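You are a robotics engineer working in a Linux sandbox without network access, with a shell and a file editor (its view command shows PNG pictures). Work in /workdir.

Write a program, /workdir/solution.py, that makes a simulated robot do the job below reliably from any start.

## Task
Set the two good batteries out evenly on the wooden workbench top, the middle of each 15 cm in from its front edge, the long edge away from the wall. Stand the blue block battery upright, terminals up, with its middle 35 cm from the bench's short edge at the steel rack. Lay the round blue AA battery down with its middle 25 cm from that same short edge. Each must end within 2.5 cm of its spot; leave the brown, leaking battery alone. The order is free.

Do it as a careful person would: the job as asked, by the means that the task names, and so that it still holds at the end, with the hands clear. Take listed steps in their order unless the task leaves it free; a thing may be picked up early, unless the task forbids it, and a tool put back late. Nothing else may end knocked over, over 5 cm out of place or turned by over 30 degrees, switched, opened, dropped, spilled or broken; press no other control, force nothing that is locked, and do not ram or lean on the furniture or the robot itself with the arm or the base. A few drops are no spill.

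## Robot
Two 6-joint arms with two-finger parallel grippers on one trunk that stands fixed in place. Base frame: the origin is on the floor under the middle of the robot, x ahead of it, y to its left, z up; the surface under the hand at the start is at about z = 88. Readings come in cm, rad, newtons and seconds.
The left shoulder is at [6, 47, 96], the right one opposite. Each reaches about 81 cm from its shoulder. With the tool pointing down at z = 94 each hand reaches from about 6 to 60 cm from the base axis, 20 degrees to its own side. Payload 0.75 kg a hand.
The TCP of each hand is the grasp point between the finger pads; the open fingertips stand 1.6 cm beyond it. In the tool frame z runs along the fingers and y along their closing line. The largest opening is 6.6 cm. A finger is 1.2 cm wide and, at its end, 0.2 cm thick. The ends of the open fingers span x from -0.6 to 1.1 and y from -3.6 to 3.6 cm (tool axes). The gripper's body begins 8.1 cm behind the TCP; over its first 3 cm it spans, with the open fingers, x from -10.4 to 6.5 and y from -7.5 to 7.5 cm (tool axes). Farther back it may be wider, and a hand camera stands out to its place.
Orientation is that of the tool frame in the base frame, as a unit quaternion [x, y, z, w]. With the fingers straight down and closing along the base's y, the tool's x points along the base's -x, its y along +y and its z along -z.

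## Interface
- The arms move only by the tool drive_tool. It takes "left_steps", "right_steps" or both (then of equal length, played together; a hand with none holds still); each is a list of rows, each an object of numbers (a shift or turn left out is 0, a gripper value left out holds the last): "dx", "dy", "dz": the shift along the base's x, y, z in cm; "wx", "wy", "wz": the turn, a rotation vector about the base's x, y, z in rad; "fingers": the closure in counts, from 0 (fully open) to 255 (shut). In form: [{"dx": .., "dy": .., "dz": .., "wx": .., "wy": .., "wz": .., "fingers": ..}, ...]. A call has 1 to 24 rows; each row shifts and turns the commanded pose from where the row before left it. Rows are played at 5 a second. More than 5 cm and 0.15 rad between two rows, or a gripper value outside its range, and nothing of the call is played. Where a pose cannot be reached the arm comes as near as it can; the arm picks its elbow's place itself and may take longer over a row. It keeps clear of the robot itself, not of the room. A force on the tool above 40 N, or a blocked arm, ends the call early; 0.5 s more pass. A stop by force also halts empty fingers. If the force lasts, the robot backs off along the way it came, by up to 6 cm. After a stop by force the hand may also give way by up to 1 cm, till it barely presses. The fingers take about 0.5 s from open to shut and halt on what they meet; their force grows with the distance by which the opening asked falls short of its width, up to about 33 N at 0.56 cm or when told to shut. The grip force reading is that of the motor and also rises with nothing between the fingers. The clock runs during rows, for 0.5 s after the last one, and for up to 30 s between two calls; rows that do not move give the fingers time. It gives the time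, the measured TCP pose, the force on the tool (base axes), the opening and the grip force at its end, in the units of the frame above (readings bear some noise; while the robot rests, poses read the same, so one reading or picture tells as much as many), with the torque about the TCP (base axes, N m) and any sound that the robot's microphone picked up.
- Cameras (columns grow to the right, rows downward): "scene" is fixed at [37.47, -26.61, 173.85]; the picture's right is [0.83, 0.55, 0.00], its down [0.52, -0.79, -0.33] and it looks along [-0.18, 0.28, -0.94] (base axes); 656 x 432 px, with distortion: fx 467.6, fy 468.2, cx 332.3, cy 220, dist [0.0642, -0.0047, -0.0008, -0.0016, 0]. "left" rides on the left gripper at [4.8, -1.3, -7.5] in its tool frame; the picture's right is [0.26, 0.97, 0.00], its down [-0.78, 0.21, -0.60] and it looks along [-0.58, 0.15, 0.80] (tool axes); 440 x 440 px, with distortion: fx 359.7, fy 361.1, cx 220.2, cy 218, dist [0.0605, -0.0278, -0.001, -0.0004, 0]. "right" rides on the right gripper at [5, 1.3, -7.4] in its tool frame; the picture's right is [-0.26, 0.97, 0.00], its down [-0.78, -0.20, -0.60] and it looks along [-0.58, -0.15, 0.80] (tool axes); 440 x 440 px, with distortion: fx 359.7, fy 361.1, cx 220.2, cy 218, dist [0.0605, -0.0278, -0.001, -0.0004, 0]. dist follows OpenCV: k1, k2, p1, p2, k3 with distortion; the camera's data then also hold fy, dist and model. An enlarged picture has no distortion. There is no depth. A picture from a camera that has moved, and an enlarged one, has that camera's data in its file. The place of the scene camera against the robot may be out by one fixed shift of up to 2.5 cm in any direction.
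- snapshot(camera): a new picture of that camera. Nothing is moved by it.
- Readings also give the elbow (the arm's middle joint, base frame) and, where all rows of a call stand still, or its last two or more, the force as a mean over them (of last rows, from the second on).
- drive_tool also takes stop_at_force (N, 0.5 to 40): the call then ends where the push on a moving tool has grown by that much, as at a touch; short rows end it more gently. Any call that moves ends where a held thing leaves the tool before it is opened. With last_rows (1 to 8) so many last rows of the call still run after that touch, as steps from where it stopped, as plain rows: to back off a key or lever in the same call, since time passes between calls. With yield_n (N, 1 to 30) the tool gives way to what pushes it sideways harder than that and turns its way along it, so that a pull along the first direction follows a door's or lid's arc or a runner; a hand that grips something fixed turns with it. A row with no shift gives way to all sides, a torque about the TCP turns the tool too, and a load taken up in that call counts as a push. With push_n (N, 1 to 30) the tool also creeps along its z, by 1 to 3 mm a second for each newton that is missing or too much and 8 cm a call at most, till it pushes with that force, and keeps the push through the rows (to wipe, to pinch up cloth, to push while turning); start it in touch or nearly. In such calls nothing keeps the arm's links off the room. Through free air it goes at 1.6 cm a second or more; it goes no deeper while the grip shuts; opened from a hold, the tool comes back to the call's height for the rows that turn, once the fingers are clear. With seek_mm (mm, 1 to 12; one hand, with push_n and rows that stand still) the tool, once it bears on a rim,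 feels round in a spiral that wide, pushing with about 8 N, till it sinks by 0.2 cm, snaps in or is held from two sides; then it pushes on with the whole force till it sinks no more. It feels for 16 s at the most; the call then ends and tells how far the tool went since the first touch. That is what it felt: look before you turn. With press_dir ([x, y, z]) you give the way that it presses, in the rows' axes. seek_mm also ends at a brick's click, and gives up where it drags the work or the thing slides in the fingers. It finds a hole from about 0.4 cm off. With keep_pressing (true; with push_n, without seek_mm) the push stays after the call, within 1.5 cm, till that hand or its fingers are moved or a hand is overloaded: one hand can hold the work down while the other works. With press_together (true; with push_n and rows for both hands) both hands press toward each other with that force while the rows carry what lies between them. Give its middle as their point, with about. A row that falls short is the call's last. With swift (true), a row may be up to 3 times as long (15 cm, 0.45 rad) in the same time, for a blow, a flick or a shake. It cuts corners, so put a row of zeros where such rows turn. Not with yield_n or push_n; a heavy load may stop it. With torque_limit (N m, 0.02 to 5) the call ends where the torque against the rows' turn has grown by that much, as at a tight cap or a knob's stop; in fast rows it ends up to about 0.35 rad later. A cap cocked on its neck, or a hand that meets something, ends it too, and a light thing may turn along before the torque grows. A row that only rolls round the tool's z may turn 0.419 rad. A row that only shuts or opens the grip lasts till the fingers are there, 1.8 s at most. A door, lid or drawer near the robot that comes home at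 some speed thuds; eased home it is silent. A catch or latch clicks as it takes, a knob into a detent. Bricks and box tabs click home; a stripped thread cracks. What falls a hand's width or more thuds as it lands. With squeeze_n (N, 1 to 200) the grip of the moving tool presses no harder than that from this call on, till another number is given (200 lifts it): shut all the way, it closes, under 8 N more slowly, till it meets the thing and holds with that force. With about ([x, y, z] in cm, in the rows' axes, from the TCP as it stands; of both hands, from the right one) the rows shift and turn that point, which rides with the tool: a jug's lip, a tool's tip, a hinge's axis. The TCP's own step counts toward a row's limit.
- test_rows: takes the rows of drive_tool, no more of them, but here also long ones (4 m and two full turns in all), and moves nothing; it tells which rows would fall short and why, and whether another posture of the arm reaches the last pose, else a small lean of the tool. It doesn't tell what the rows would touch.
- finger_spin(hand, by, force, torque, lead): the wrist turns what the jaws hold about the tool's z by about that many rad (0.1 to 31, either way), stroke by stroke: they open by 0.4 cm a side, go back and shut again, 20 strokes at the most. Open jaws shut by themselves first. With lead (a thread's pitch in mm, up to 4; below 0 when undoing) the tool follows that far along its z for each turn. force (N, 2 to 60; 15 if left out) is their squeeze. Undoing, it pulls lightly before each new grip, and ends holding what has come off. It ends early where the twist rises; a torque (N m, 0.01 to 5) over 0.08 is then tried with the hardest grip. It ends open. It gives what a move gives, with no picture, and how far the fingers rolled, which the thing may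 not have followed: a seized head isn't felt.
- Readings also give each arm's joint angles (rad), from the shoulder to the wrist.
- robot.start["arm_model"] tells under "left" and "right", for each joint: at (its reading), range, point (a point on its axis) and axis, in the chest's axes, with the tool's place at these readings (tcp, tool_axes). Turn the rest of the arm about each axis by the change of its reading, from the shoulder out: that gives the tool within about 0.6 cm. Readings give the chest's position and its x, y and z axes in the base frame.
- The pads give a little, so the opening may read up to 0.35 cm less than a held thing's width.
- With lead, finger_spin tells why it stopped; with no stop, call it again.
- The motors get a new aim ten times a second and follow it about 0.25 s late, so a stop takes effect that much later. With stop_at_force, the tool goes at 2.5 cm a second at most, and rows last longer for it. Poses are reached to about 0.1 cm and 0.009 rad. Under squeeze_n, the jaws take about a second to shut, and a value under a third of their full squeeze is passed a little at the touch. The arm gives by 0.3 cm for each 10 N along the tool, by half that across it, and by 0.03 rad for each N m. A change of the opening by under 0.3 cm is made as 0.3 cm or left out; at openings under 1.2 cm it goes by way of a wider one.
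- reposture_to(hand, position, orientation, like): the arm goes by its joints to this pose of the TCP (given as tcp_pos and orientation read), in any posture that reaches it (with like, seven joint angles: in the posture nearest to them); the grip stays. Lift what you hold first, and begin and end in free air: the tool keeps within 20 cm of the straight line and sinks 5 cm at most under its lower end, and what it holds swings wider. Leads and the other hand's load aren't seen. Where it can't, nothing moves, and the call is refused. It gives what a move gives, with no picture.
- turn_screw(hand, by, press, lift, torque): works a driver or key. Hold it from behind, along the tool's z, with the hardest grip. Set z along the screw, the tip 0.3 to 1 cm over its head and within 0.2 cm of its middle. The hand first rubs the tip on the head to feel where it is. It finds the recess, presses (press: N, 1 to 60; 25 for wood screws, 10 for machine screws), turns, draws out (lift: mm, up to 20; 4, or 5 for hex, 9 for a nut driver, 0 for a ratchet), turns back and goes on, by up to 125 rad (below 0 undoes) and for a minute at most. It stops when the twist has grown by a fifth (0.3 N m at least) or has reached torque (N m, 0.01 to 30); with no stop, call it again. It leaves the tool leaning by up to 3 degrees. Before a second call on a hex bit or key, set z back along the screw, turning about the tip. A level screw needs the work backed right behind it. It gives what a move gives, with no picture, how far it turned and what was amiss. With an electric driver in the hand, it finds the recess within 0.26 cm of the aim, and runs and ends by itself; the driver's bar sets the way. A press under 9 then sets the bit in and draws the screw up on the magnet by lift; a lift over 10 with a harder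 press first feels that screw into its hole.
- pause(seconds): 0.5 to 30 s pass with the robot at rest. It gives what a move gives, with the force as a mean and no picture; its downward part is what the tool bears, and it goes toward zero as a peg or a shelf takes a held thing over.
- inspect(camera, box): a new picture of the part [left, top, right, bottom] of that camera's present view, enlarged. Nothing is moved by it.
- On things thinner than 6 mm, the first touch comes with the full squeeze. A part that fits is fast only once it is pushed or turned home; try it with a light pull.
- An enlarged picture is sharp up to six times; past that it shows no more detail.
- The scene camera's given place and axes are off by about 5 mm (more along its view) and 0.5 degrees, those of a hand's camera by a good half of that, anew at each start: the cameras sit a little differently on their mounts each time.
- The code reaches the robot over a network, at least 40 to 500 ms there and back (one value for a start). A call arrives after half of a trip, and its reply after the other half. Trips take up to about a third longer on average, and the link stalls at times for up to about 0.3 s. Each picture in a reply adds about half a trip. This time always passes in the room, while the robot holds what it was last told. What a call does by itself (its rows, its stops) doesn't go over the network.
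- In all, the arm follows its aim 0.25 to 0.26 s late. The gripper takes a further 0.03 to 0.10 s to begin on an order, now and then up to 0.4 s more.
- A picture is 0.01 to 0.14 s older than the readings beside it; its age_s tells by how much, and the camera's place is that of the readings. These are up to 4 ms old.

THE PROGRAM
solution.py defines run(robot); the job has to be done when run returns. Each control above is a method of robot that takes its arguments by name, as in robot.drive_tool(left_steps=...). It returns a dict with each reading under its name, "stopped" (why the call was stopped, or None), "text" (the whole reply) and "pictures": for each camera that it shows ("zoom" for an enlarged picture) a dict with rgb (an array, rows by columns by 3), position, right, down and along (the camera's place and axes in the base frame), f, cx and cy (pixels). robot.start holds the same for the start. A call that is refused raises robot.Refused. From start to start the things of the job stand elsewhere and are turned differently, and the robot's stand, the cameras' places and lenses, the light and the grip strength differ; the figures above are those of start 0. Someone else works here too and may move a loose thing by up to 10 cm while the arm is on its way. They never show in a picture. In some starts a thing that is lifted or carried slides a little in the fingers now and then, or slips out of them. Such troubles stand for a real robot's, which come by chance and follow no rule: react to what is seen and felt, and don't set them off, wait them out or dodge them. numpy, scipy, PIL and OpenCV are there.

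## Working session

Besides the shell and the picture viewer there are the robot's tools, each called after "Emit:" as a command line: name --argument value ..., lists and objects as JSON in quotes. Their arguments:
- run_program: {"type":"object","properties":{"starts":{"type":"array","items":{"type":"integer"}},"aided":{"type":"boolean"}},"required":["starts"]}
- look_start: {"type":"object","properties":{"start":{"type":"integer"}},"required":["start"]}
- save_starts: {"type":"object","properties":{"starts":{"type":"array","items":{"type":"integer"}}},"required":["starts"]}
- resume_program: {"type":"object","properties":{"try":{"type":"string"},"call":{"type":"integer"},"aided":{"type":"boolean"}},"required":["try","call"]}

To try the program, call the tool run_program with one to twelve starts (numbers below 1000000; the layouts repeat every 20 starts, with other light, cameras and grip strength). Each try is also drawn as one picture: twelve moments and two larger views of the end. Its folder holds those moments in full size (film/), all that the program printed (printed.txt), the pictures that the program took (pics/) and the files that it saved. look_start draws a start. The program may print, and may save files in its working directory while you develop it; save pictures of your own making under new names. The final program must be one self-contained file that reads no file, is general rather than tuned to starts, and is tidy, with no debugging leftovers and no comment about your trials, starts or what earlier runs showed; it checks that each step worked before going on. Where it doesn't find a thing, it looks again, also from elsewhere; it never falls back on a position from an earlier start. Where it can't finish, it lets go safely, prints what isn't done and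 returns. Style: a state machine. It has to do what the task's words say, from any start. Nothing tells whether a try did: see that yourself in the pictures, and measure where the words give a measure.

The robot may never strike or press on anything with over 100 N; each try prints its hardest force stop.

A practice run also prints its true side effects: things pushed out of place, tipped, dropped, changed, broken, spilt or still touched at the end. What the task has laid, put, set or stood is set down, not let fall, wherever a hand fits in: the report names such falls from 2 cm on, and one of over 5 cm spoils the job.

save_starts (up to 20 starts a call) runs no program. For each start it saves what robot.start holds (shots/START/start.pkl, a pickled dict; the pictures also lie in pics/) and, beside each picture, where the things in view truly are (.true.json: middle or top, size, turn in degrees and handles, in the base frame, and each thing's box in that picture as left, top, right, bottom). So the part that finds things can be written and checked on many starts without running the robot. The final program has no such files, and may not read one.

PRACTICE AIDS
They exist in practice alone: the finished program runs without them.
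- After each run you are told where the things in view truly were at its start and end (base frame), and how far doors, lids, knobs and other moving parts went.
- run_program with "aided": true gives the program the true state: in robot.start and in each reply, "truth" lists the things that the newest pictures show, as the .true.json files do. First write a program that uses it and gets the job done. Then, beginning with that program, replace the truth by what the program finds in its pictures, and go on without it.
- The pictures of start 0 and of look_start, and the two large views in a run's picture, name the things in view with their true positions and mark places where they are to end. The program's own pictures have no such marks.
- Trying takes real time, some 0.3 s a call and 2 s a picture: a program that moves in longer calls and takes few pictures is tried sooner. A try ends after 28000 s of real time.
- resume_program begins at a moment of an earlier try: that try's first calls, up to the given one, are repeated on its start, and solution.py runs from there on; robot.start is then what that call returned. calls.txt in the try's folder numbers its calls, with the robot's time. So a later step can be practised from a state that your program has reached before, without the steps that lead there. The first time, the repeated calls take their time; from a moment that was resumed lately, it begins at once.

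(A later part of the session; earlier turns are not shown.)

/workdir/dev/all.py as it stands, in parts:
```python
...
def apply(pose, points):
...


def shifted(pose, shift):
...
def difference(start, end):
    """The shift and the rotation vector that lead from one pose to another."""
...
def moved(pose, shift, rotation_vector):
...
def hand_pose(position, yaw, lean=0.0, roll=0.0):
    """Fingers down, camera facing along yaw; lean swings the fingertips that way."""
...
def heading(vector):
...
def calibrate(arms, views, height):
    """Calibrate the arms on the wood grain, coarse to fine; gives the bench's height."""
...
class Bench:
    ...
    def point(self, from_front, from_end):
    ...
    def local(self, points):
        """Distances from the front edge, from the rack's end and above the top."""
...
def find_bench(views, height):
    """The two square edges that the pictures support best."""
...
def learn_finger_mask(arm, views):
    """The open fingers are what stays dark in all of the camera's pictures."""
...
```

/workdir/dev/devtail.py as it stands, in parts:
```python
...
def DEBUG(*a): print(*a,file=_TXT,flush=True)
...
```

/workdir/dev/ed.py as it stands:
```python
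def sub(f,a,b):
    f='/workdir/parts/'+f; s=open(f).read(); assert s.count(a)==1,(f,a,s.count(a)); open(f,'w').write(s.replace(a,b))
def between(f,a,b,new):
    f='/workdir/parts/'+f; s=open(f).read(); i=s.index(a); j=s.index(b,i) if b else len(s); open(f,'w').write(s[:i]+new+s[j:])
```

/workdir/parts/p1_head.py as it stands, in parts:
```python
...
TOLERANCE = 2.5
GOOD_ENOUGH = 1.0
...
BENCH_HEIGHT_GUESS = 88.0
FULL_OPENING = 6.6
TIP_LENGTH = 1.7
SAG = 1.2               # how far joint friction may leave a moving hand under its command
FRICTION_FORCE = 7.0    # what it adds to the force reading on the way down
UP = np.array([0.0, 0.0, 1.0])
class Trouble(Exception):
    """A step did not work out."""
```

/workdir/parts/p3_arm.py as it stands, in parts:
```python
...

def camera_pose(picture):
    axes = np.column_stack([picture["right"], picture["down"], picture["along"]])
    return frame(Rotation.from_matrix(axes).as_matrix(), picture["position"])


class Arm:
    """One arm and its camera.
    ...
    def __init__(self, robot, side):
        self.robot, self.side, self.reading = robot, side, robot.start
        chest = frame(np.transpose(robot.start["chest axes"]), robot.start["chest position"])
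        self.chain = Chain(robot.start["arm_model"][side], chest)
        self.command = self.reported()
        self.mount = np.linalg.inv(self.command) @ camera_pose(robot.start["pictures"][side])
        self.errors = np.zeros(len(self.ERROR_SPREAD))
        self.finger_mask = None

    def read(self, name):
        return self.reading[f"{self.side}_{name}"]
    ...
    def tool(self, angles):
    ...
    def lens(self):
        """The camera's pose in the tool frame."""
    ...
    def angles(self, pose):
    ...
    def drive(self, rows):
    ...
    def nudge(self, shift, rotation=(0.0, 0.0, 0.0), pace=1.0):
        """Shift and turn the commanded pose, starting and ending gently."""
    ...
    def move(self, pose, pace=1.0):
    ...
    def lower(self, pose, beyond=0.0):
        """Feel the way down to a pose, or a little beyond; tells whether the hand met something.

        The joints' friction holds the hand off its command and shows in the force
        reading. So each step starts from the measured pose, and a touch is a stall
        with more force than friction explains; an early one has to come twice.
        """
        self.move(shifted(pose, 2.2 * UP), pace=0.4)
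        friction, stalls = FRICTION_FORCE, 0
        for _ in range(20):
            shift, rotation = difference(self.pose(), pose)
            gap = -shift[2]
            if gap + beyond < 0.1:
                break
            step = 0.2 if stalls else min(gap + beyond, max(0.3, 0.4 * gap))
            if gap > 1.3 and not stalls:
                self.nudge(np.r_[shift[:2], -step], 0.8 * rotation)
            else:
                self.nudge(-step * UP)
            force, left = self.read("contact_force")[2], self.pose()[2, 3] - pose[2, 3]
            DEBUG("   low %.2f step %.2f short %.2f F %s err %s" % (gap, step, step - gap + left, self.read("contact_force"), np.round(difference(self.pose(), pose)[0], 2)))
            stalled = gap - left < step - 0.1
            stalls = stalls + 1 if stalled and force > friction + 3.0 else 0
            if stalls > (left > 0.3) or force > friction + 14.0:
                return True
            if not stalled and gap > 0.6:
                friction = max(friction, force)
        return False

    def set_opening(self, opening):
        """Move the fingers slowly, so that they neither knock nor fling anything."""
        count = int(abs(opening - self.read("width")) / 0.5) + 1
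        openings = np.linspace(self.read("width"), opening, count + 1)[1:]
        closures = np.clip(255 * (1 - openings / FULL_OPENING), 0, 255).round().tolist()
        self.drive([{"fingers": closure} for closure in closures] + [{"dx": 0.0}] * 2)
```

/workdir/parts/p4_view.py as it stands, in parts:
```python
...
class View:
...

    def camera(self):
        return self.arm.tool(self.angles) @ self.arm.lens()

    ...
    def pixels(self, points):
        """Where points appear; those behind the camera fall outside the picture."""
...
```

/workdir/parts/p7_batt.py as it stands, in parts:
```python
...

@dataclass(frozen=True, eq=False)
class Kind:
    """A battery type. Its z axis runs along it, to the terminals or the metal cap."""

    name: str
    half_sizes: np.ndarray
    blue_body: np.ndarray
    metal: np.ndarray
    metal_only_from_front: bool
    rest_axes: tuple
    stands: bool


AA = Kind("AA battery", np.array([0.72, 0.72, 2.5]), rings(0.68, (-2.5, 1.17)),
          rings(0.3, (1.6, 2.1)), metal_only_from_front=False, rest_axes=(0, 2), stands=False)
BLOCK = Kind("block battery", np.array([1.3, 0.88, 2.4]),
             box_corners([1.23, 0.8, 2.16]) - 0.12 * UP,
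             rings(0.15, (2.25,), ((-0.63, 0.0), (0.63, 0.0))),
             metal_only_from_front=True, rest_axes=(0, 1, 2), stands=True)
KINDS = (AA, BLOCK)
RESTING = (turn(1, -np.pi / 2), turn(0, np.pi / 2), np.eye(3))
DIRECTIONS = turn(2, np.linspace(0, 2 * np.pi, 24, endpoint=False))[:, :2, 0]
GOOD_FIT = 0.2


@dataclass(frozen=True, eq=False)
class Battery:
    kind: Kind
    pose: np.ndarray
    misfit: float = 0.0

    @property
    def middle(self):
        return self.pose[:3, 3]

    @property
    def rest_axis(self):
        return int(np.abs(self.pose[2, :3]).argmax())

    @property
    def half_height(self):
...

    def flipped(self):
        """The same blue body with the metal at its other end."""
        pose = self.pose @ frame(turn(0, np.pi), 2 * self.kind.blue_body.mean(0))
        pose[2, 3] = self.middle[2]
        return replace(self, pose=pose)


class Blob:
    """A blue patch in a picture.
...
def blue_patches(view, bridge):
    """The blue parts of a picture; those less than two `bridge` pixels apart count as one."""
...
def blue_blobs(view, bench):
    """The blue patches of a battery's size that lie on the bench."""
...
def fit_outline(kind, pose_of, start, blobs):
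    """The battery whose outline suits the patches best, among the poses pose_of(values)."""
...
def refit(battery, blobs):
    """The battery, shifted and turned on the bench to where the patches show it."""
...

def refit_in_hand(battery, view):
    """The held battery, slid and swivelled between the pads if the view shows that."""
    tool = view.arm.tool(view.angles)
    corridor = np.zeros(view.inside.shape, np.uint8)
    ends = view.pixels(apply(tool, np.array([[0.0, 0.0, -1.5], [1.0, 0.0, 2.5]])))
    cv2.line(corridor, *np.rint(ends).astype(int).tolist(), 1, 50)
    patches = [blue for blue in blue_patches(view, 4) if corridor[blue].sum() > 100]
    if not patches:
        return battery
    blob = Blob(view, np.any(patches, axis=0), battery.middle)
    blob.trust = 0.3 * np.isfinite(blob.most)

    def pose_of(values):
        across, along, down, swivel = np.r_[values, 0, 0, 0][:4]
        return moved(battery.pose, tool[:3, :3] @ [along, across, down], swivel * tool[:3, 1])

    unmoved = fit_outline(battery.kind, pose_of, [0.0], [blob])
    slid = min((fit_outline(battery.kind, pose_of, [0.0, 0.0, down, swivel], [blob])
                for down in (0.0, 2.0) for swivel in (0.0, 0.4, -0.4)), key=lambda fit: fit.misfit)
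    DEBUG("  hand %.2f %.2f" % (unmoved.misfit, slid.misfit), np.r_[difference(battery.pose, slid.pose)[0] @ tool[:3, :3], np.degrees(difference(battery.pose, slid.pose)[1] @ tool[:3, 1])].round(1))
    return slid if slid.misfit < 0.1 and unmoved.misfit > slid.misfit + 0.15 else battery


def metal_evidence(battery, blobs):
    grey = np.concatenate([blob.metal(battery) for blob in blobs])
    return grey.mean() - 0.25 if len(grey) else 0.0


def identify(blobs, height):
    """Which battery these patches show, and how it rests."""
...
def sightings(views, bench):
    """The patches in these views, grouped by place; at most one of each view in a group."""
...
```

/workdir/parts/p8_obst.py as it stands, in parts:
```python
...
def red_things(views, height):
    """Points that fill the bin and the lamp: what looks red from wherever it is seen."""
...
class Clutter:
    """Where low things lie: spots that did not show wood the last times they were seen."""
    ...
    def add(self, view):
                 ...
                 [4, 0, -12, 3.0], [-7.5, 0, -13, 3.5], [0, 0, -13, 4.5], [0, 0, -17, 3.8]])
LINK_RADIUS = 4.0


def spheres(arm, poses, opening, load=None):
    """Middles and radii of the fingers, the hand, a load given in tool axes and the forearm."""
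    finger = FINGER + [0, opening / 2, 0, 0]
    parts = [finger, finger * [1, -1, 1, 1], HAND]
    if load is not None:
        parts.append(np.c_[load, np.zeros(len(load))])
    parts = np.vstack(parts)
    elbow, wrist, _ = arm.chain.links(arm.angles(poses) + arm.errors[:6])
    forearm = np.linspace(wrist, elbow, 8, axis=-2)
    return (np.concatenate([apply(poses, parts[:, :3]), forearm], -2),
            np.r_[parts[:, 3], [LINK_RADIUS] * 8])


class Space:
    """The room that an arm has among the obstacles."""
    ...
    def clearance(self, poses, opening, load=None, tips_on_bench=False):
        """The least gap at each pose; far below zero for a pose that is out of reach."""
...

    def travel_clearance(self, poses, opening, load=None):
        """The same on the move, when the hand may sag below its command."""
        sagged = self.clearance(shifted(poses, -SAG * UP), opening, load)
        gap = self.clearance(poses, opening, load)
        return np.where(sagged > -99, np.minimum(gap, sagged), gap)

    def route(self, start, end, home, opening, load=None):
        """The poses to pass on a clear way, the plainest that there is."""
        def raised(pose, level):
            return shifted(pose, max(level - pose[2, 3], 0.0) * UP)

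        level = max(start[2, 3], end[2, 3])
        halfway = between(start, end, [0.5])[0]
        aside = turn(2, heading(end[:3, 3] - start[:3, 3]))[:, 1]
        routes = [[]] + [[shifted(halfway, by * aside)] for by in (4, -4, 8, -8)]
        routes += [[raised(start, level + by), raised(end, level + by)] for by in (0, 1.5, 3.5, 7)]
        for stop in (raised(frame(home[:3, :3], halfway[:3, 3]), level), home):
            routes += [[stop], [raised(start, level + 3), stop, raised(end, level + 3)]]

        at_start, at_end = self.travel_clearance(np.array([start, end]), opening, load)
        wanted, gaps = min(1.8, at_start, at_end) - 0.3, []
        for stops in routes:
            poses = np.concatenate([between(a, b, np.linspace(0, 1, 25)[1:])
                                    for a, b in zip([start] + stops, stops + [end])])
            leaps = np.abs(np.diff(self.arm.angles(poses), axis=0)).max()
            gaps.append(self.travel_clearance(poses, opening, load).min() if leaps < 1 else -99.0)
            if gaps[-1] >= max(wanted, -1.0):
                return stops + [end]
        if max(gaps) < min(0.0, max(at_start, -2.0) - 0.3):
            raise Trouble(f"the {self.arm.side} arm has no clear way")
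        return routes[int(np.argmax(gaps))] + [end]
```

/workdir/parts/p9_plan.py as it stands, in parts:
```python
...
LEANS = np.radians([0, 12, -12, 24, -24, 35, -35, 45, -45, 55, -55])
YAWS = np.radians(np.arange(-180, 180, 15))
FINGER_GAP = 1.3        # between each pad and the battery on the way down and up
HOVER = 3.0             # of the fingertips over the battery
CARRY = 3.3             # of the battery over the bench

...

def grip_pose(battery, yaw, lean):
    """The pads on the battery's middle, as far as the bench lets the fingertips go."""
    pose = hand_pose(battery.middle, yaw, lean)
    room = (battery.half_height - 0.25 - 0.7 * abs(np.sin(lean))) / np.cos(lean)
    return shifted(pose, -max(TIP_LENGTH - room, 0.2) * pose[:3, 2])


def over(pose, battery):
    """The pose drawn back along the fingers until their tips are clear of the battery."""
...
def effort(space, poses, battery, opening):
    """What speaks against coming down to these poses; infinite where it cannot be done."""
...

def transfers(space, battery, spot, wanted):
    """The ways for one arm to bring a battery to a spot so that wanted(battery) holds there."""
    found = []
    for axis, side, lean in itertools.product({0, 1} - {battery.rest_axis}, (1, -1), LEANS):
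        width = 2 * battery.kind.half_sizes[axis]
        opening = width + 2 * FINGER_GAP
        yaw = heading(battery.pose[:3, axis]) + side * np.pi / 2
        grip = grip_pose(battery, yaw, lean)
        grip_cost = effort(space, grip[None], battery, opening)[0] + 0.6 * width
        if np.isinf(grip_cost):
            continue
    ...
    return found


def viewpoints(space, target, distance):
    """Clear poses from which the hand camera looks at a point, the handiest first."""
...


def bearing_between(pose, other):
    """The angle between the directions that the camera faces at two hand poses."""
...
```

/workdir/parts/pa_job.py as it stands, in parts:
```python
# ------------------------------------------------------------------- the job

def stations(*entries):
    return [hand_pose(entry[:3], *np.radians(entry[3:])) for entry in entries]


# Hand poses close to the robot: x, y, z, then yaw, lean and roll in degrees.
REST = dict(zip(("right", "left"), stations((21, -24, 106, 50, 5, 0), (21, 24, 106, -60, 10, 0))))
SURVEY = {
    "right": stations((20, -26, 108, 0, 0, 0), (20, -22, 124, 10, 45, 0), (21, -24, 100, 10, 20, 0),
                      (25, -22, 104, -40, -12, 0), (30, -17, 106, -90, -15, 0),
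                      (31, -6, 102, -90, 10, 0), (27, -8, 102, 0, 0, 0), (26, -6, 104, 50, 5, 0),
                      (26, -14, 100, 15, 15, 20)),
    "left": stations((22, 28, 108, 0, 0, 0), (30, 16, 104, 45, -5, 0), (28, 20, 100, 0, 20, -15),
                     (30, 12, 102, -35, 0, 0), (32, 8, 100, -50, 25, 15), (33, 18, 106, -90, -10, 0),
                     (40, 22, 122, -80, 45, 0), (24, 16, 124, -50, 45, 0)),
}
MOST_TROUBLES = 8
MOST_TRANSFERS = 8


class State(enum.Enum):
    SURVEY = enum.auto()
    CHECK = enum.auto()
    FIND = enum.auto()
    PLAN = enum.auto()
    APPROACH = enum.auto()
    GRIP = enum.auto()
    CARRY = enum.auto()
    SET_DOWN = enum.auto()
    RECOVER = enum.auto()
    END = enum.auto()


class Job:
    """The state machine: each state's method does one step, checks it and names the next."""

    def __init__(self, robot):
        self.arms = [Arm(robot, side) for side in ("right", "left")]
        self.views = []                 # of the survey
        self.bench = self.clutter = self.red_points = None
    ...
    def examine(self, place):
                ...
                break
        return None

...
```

```bash
cd /workdir/dev; python - <<'E'
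from ed import *
# ---- arm
sub('p3_arm.py',"        self.finger_mask = None\n","        self.finger_mask = None\n        self.gripping = False\n")
sub('p3_arm.py',"self.move(shifted(pose, 2.2 * UP), pace=0.4)","self.move(shifted(pose, 2.2 * UP), pace=0.25)")
sub('p3_arm.py',"        for _ in range(20):\n","        for _ in range(24):\n")
sub('p3_arm.py',"""        self.drive([{"fingers": closure}""","""        self.gripping = opening == 0.0
        self.drive([{"fingers": closure}""")
# ---- batteries
sub('p7_batt.py','''    def flipped(self):''','''    def core(self):
        """Points along its length."""
        return apply(self.pose, np.outer(np.linspace(-2.1, 2.1, 5), UP))

    def flipped(self):''')
between('p7_batt.py',"def refit_in_hand","def metal_evidence",'''def found_again(battery, view, bench):
    """The battery as this view shows it, if it is still in its place; otherwise None."""
    for blob in blue_blobs(view, bench):
        if battery.distance(blob.place) < 3.0:
            seen = refit(battery, [blob])
            shift, rotation = difference(battery.pose, seen.pose)
            DEBUG("  again %.2f" % seen.misfit, np.round(shift[:2], 2), np.degrees(rotation[2]).round(1))
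            if seen.misfit < GOOD_FIT and np.linalg.norm(shift) < 0.8 and abs(rotation[2]) < 0.35:
                return seen
    return None


def blue_between_fingers(view):
    corridor = np.zeros(view.inside.shape, np.uint8)
    ends = view.pixels(apply(view.tool(), np.array([[0.0, 0.0, -1.5], [1.0, 0.0, 2.5]])))
    cv2.line(corridor, *np.rint(ends).astype(int).tolist(), 1, 50)
    patches = [blue for blue in blue_patches(view, 4) if corridor[blue].sum() > 100]
    return np.any(patches + [np.zeros_like(view.inside)], axis=0)


def slid_in_hand(battery, view):
    """The held battery, if the view shows that it slid or swivelled between the pads."""
    blue, axes = blue_between_fingers(view), view.tool()[:3, :3]
    if not blue.any():
        return None
    blob = Blob(view, blue, battery.middle)
    blob.trust = 0.3 * np.isfinite(blob.most)

    def pose_of(values):
        across, along, down, swivel = np.r_[values, 0, 0, 0][:4]
        return moved(battery.pose, axes @ [along, across, down], swivel * axes[:, 1])

    unmoved = fit_outline(battery.kind, pose_of, [0.0], [blob])
    slid = min((fit_outline(battery.kind, pose_of, [0.0, 0.0, down, swivel], [blob])
                for down in (0.0, 2.0) for swivel in (0.0, 0.4, -0.4)), key=lambda fit: fit.misfit)
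    shift, rotation = difference(battery.pose, slid.pose)
    DEBUG("  hand %.2f %.2f" % (unmoved.misfit, slid.misfit), np.r_[shift @ axes, np.degrees(rotation @ axes[:, 1])].round(1))
    likely = -4.0 < shift[2] < 0.3 and np.linalg.norm(rotation) < 1.2
    return slid if likely and slid.misfit < min(0.1, unmoved.misfit - 0.15) else None


''')
sub('p4_view.py','''    def camera(self):
        return self.arm.tool(self.angles) @ self.arm.lens()''','''    def tool(self):
        return self.arm.tool(self.angles)

    def camera(self):
        return self.tool() @ self.arm.lens()''')
# ---- obstacles
sub('p8_obst.py',"np.c_[load, np.zeros(len(load))]","np.c_[load, np.full(len(load), LOAD_RADIUS)]")
sub('p8_obst.py',"LINK_RADIUS = 4.0\n","LINK_RADIUS = 4.0\nLOAD_RADIUS = 2.0       # leaves room for a battery to slide\n")
sub('p8_obst.py','''    def travel_clearance(''','''    def has_room(self, batteries):
        """For each battery, whether it touches no obstacle."""
        return np.array([self.tree.query(battery.core())[0].min() for battery in batteries]) > 1.8

    def travel_clearance(''')
# ---- planning
sub('p9_plan.py',"CARRY = 3.3 ","CARRY = 3.8 ")
between('p9_plan.py',"@dataclass(frozen=True, eq=False)\nclass Transfer","def grip_pose",'''@dataclass(frozen=True, eq=False)
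class Transfer:
    """One way to grip a battery and to set it down elsewhere."""

    space: Space
    width: float
    battery: Battery
    grip: np.ndarray
    goal: Battery
    release: np.ndarray
    cost: float

    @property
    def arm(self):
        return self.space.arm

    @property
    def opening(self):
        return self.width + 2 * FINGER_GAP

    def carried(self, tool):
        """The battery when the hand that holds it is at this pose."""
        return Battery(self.battery.kind, tool @ np.linalg.inv(self.grip) @ self.battery.pose)

    def load(self):
        return self.carried(np.eye(4)).core()

    def has_way(self):
        ends = shifted(np.array([self.grip, self.release]), CARRY * UP)
        return self.space.route(*ends, self.width, self.load()) is not None

    def regripped(self, battery, grip):
        """The same transfer when the battery sits otherwise in the hand."""
        transfer = replace(self, battery=battery, grip=grip)
        exact = self.goal.pose @ np.linalg.inv(battery.pose) @ grip
        for release in between(exact, self.release, [0.0, 0.5, 1.0]):
            carried = transfer.carried(release)
            release = shifted(release, np.r_[(self.goal.middle - carried.middle)[:2],
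                                             self.space.height - carried.corners()[:, 2].min()])
            poses = np.array([release, shifted(release, 2.2 * UP)])
            if self.space.clearance(poses, self.opening, tips_on_bench=True).min() > 0.2:
                return replace(transfer, release=release)
        return transfer


''')
between('p9_plan.py',"def transfers(","def viewpoints",'''def grips(space, battery):
    """The hand poses that can take the battery across its length: width, lean, pose and cost."""
    for axis, side, lean in itertools.product({0, 1} - {battery.rest_axis}, (1, -1), LEANS):
        width = 2 * battery.kind.half_sizes[axis]
        pose = grip_pose(battery, heading(battery.pose[:3, axis]) + side * np.pi / 2, lean)
        cost = effort(space, pose[None], battery, width + 2 * FINGER_GAP)[0] + 0.6 * width
        if np.isfinite(cost):
            yield width, lean, pose, cost


def transfers(spaces, battery, spots, wanted):
    """The ways to bring a battery to one of the spots so that wanted(battery) holds, best first."""
    found = []
    for space in spaces:
        for (width, lean, grip, grip_cost), pitch, spot in itertools.product(
                grips(space, battery), (0.0, np.pi / 2, -np.pi / 2), spots):
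            held = np.linalg.inv(grip) @ battery.pose
            releases = hand_pose(np.zeros(3), YAWS, lean + pitch)
            turned = Battery(battery.kind, releases[0] @ held)
            if abs(lean + pitch) > LEANS.max() + 0.01 or not wanted(turned):
                continue
            releases = shifted(releases, spot + turned.half_height * UP - (releases @ held)[:, :3, 3])
            goals = [Battery(battery.kind, pose) for pose in releases @ held]
            twist = np.abs(space.arm.angles(releases)[:, 5] - space.arm.angles(grip)[5])
            costs = grip_cost + effort(space, releases, goals[0], width + 2 * FINGER_GAP) + 0.5 * twist
            found += [Transfer(space, width, battery, grip, goals[k], releases[k], costs[k])
                      for k in np.flatnonzero(np.isfinite(costs) & space.has_room(goals))]
    return sorted(found, key=lambda transfer: transfer.cost)


def direct_transfer(spaces, battery, spots):
    """The best way to put the battery on one of the spots the right way up, or None."""
    options = transfers(spaces, battery, spots, lambda goal: goal.right_way_up)
    return next(filter(Transfer.has_way, options[:20]), None)


def relay_transfer(spaces, battery, stopovers, spot):
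    """A way to put the battery where a second grip can finish the job, or None."""
    options = {}
    for option in transfers(spaces, battery, stopovers, lambda goal: goal.pose[2, 2] > -0.5):
        outcome = np.r_[option.goal.middle, 1.2 * option.goal.pose[:3, 2]].round()
        options.setdefault(tuple(outcome), option)
    pairs = [(first, direct_transfer(spaces, first.goal, [spot]))
             for first in list(options.values())[:40] if first.has_way()]
    pairs = [(first, first.cost + second.cost) for first, second in pairs if second]
    return min(pairs, key=lambda pair: pair[1], default=[None])[0]


''')
sub('p8_obst.py','''def route(self, start, end, home, opening, load=None):
        """The poses to pass on a clear way, the plainest that there is."""''','''def route(self, start, end, opening, load=None):
        """The poses to pass on the plainest way that is clear, or None."""''')
sub('p8_obst.py',"        level = max(start[2, 3], end[2, 3])\n","        home, level = REST[self.arm.side], max(start[2, 3], end[2, 3])\n")
sub('p8_obst.py','''            raise Trouble(f"the {self.arm.side} arm has no clear way")''',"            return None")
s=open('/workdir/parts/pa_job.py').read()
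i=s.index('def stations'); j=s.index('MOST_TROUBLES')
sub('p3_arm.py','def camera_pose(picture):',s[i:j]+'\n\ndef camera_pose(picture):')
open('/workdir/parts/pa_job.py','w').write('''# ------------------------------------------------------------------- the job

MOST_STEPS = 250
MOST_TROUBLES = 10
MOST_GRIPS = 10


class State(enum.Enum):
    SURVEY = enum.auto()
    CHOOSE = enum.auto()
    FIND = enum.auto()
    PLAN = enum.auto()
    APPROACH = enum.auto()
    GRIP = enum.auto()
    CARRY = enum.auto()
    SET_DOWN = enum.auto()
    CHECK = enum.auto()
    RECOVER = enum.auto()
    END = enum.auto()


class Job:
    """The state machine: each state's method does one step, checks it and names the next."""

    def __init__(self, robot):
        self.arms = [Arm(robot, side) for side in ("right", "left")]
        self.busy_arm = None            # the arm that is away from its rest
        self.bench = self.clutter = self.red_points = None
        self.kind = self.transfer = None
        self.last_seen = {}             # kind: Battery
        self.settled = set()            # the kinds measured in their place
        self.troubles, self.grips, self.doubts = Counter(), Counter(), Counter()

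    def run(self):
        state = State.SURVEY
        for _ in range(MOST_STEPS):
            if state is State.END:
                break
            try:
                DEBUG("STATE", state.name, self.kind and self.kind.name)
                state = getattr(self, state.name.lower())()
            except Trouble as trouble:
                print(f"{state.name}: {trouble}")
                self.troubles[self.kind] += 1
                state = State.RECOVER if self.troubles[self.kind] <= MOST_TROUBLES + 2 else State.END
        self.finish()

    def finish(self):
        try:
            self.free_hand()
            self.rest()
        except Trouble as trouble:
            print(f"The hands are not at rest: {trouble}")
        for kind in KINDS:
            print(f"The {kind.name} is {'' if kind in self.settled else 'NOT '}in its place.")

    # ---- states

    def survey(self):
        """Look the bench over; calibrate the arms, find the edges and the obstacles."""
        offset = self.troubles[None] * np.array([-1.5, 0.0, 1.0])
        for arm in self.arms:
            arm.errors = np.zeros_like(arm.errors)
            arm.set_opening(FULL_OPENING)
            first = shifted(SURVEY[arm.side][0], offset)
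            arm.nudge(np.array([min(first[0, 3] - arm.pose()[0, 3], 0.0), 0.0, 0.0]))
            arm.move(first)
        views = []
        for arm in self.arms:
            for pose in SURVEY[arm.side] + [REST[arm.side]]:
                arm.move(shifted(pose, offset))
                views.append(arm.look())
            learn_finger_mask(arm, views)
        self.bench = find_bench(views, calibrate(self.arms, views, BENCH_HEIGHT_GUESS))
        self.red_points, self.clutter = red_things(views, self.bench.height), Clutter(self.bench)
        for view in views:
            self.clutter.add(view)
        self.recognise(views)
        DEBUG("bench", self.bench.pose[:3, 3], np.degrees(heading(self.bench.pose[:3, 0])))
        return State.CHOOSE

    def choose(self):
        """Take on the next battery; one that keeps giving trouble lets the other go first."""
        to_do = [kind for kind in KINDS if kind not in self.settled
                 and self.troubles[kind] < MOST_TROUBLES and self.grips[kind] < MOST_GRIPS]
        if not to_do:
            return State.CHECK
        self.kind = min(to_do, key=lambda kind: self.troubles[kind] // 3)
        return State.FIND

    def find(self):
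        """Measure the battery from close by; search the bench if it is not where it was."""
        for place in self.places_to_search():
            battery = self.examine(place)
            if battery is None:
                continue
            limit = GOOD_ENOUGH if self.grips[self.kind] < 4 else TOLERANCE - 0.8
            if battery.right_way_up and battery.distance(self.bench.spot(self.kind)) < limit:
                self.settled.add(self.kind)
                return State.CHOOSE
            return State.PLAN if self.grips[self.kind] < MOST_GRIPS else State.CHOOSE
        self.troubles[self.kind] += MOST_TROUBLES // 2 - 1
        raise Trouble(f"the {self.kind.name} is nowhere to be seen")

    def plan(self):
        """Go straight to the spot, else by a stopover, else right beside the spot."""
        battery, spot = self.last_seen[self.kind], self.bench.spot(self.kind)
        spaces = [self.space(arm, without=self.kind) for arm in self.arms]
        stopovers = [spot] + [self.bench.point(9.0, from_end) for from_end in (20.0, 35.0, 50.0)]
        beside = spot + 0.7 * GOOD_ENOUGH * np.c_[DIRECTIONS[::4], np.zeros(6)]
        transfer = (direct_transfer(spaces, battery, [spot])
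                    or direct_transfer(spaces, battery, beside)
                    or relay_transfer(spaces, battery, stopovers, spot))
        if transfer is None:
            raise Trouble(f"no hand can bring the {self.kind.name} to its spot")
        self.transfer = transfer
        DEBUG("plan", self.transfer.arm.side, self.transfer.width, round(self.transfer.cost, 2), [(p[:3, 3].round(1), round(np.degrees(heading(p[:3, 1])) - 90), round(-np.degrees(np.arcsin(p[2, 0])))) for p in (self.transfer.grip, self.transfer.release)])
        return State.APPROACH

    def approach(self):
        """Hover over the battery and make sure that it is still there."""
        transfer, battery = self.transfer, self.transfer.battery
        self.travel(transfer.arm, over(transfer.grip, battery))
        seen = found_again(battery, self.look(transfer.arm), self.bench)
        if seen is None:
            raise Trouble(f"the {self.kind.name} is not where it was")
        shift = seen.middle - battery.middle
        self.transfer = replace(transfer, grip=shifted(transfer.grip, shift),
                                battery=Battery(self.kind, shifted(battery.pose, shift)))
        return State.GRIP

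    def grip(self):
        transfer, arm = self.transfer, self.transfer.arm
        self.grips[self.kind] += 1
        arm.set_opening(transfer.opening)
        if arm.lower(transfer.grip) and arm.pose()[2, 3] > transfer.grip[2, 3] + 0.6:
            raise Trouble("the fingers met something on the way down")
        if not blue_between_fingers(arm.look()).any():
            raise Trouble(f"the {self.kind.name} is not between the fingers")
        arm.set_opening(0.0)
        self.transfer = replace(transfer, grip=arm.pose())
        self.check_hold()
        DEBUG("grip err", np.round(difference(arm.pose(), transfer.grip), 2).ravel(), arm.read("width"), arm.read("contact_force"))
        arm.move(shifted(transfer.grip, CARRY * UP), pace=0.4)
        self.follow_slide()
        return State.CARRY

    def carry(self):
        transfer, arm = self.transfer, self.transfer.arm
        DEBUG("  lifted %.2f" % (transfer.carried(arm.pose()).corners()[:, 2].min() - self.bench.height))
        self.travel(arm, shifted(transfer.release, CARRY * UP), transfer.load())
        DEBUG("  arrived %.2f" % (transfer.carried(arm.pose()).corners()[:, 2].min() - self.bench.height))
        self.follow_slide()
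        return State.SET_DOWN

    def set_down(self):
        """Lower the battery until the bench bears it, and only then let go."""
        arm = self.transfer.arm
        for _ in range(3):
            if not arm.lower(self.transfer.release, beyond=2.0):
                raise Trouble("the bench is not felt")
            DEBUG("set err", np.round(difference(arm.pose(), self.transfer.release), 2).ravel())
            if not self.follow_slide():
                break
        self.last_seen[self.kind] = self.transfer.goal
        self.let_go()
        self.withdraw()
        return State.FIND

    def check(self):
        """With both hands at rest, see that the batteries are still where they were measured."""
        self.rest()
        views = [self.look(arm) for arm in self.arms]
        gone = {kind for kind in self.settled if self.doubts[kind] < 2
                and not any(found_again(self.last_seen[kind], view, self.bench) for view in views)}
        self.settled -= gone
        self.doubts.update(gone)
        return State.CHOOSE if gone else State.END

    def recover(self):
        if self.bench is None:
            return State.SURVEY if self.troubles[None] < 3 else State.END
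        self.free_hand()
        return State.CHOOSE

    # ---- seeing

    def look(self, arm):
        view = arm.look()
        self.clutter.add(view)
        return view

    def recognise(self, views):
        """The batteries that at least two of these views show alike."""
        groups = [blobs[:4] for blobs in sightings(views, self.bench) if len(blobs) >= 2]
        batteries = [identify(blobs, self.bench.height) for blobs in groups]
        DEBUG("  seen", [(b.kind.name[:2], b.rest_axis, round(b.misfit, 2), self.bench.local(b.middle)[:2].round(2), b.pose[:3, 2].round(1)) for b in batteries])
        seen = {battery.kind: battery for battery in sorted(batteries, key=lambda b: -b.misfit)
                if battery.misfit < GOOD_FIT and battery.kind not in self.settled}
        self.last_seen.update(seen)
        return seen

    def places_to_search(self):
        """Where the battery was last, then all over the bench's front, the nearest first."""
        places = [self.bench.point(from_front, from_end)
                  for from_front in (8, 26) for from_end in range(8, 80, 16)]
        if self.kind not in self.last_seen:
            return places
        last = self.last_seen[self.kind].middle
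        return [last] + sorted(places, key=lambda place: np.linalg.norm(place - last))

    def examine(self, place):
        """Look at a place from several sides, following up any blue patch near it."""
        target = np.r_[place[:2], self.bench.height + 1.5]
        others = [battery for kind, battery in self.last_seen.items() if kind is not self.kind]
        views = []
        for _ in range(5):
            arm, pose = self.next_viewpoint(target, views[-2:])
            if arm is None:
                break
            self.travel(arm, pose)
            views.append(self.look(arm))
            if self.kind in self.recognise(views[-2:]):
                return self.last_seen[self.kind]
            leads = [blob.place for blob in blue_blobs(views[-1], self.bench)
                     if all(other.distance(blob.place) > 2.0 for other in others)]
            if leads:
                target = min(leads, key=lambda lead: np.linalg.norm(lead - target))
            elif len(views) >= 2:
                break
        return None

    def next_viewpoint(self, target, earlier):
        """An arm and its pose to see the target from another side than the earlier views."""
        arms = sorted(self.arms, key=lambda arm: np.linalg.norm(arm.chain.shoulder - target)
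                      - 15.0 * (arm is self.busy_arm))
        for apart, arm, distance in itertools.product((0.9, 0.5), arms, (22.0, 28.0, 36.0)):
            for pose in viewpoints(self.space(arm), target, distance):
                if all(bearing_between(pose, view.tool()) > apart for view in earlier):
                    return arm, pose
        return None, None

    def check_hold(self):
        if abs(self.transfer.arm.read("width") + PAD_GIVE - self.transfer.width) > 0.45:
            raise Trouble(f"the hand does not hold the {self.kind.name}")

    def follow_slide(self):
        """Check the hold; if the battery slid in the fingers, adapt the transfer and say so."""
        self.check_hold()
        view = self.transfer.arm.look()
        slid = slid_in_hand(self.transfer.carried(view.tool()), view)
        if slid is not None:
            print(f"The {self.kind.name} slid in the fingers.")
            self.transfer = self.transfer.regripped(slid, view.tool())
        return slid is not None

    # ---- moving

    def space(self, arm, without=None):
        """The obstacles for an arm, with the other arm at its rest."""
        clutter, points = self.clutter.points(), [self.red_points]
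        for kind, battery in self.last_seen.items():
            inside = np.abs(apply(np.linalg.inv(battery.pose), clutter)) < kind.half_sizes + 0.9
            clutter = clutter[~inside.all(1)]
            if kind is not without:
                corners = battery.corners()
                points.append(np.linspace(corners[::2], corners[1::2], 5).reshape(-1, 3))
        other = next(other for other in self.arms if other is not arm)
        middles, radii = spheres(other, REST[other.side], FULL_OPENING)
        points += [middles + step * radii[:, None] for step in np.r_[np.eye(3), -np.eye(3)]]
        return Space(arm, self.bench.height, np.vstack(points + [clutter]))

    def travel(self, arm, pose, load=None):
        if self.busy_arm is not arm:
            self.rest()
        self.busy_arm = arm
        space = self.space(arm, without=None if load is None else self.kind)
        stops = space.route(arm.pose(), pose, arm.read("width"), load)
        if stops is None:
            raise Trouble(f"the {arm.side} arm has no clear way")
        if len(stops) > 1:
            DEBUG("  via", [stop[:3, 3].round(1) for stop in stops])
        for stop in stops:
            arm.move(stop, pace=1.0 if load is None else 0.6)

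    def rest(self):
        if self.busy_arm is not None:
            self.travel(self.busy_arm, REST[self.busy_arm.side])
            self.busy_arm = None

    def let_go(self):
        """Open only a little at first, so that nothing tips or rolls away."""
        arm = self.transfer.arm
        arm.set_opening(min(arm.read("width") + 0.7, FULL_OPENING))
        arm.set_opening(max(arm.read("width"), self.transfer.opening))

    def withdraw(self):
        """Rise until the fingertips are clear of the battery, then open fully."""
        arm = self.transfer.arm
        tallest = 2 * self.kind.half_sizes[2 if self.kind.stands else 0]
        level = self.bench.height + tallest + HOVER + TIP_LENGTH + SAG
        arm.nudge(max(level - arm.pose()[2, 3], 0.0) * UP, pace=0.5)
        arm.set_opening(FULL_OPENING)

    def free_hand(self):
        """If a hand is in the middle of a transfer, set down what it holds and withdraw it."""
        arm = self.busy_arm
        if arm is None or self.transfer is None or arm.read("width") > FULL_OPENING - 0.3:
            return
        if arm.gripping:
            arm.set_opening(0.0)
            carried = self.transfer.carried(arm.pose())
            drop = (self.bench.height - carried.corners()[:, 2].min()) * UP
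            self.last_seen[self.kind] = Battery(self.kind, shifted(carried.pose, drop))
            if arm.read("width") > 0.8:
                arm.lower(shifted(arm.pose(), drop), beyond=2.0)
                self.let_go()
        self.withdraw()


def run(robot):
    Job(robot).run()
''')
sub('p1_head.py',"TIP_LENGTH = 1.7\n","TIP_LENGTH = 1.7\nPAD_GIVE = 0.15\n")
sub('pa_job.py',"Go straight to the spot, else by a stopover, else right beside the spot.","Go straight to the spot or right beside it, else by way of a stopover.")
E
sh build.sh
cat > runsum.py <<'E'
import sys,glob,re
for d in sorted(glob.glob(f'/workdir/runs/{sys.argv[1]}_start*'),key=lambda d:int(d.split('start')[-1])):
    t=open(d+'/dbg.txt').read()
    g=lambda p:re.findall(p,t)
    print(d.split('start')[-1],'grips',len(g('STATE GRIP')),'finds',len(g('STATE FIND')),'via',len(g('via')),'lift',g(r'lifted (\S+)'),g(r'arrived (\S+)'),'touch',g(r'set err \[ *\S+ +\S+ +(\S+)'),'worstfit',max(g(r"', \d, (\d\.\d+)")),'again',max(g(r'again (\S+)')or['-']),[x[:90] for x in g(r'(?:PRINT|STOP) (.*)') if 'is in its' not in x])
E
```

```text
(no output)
```

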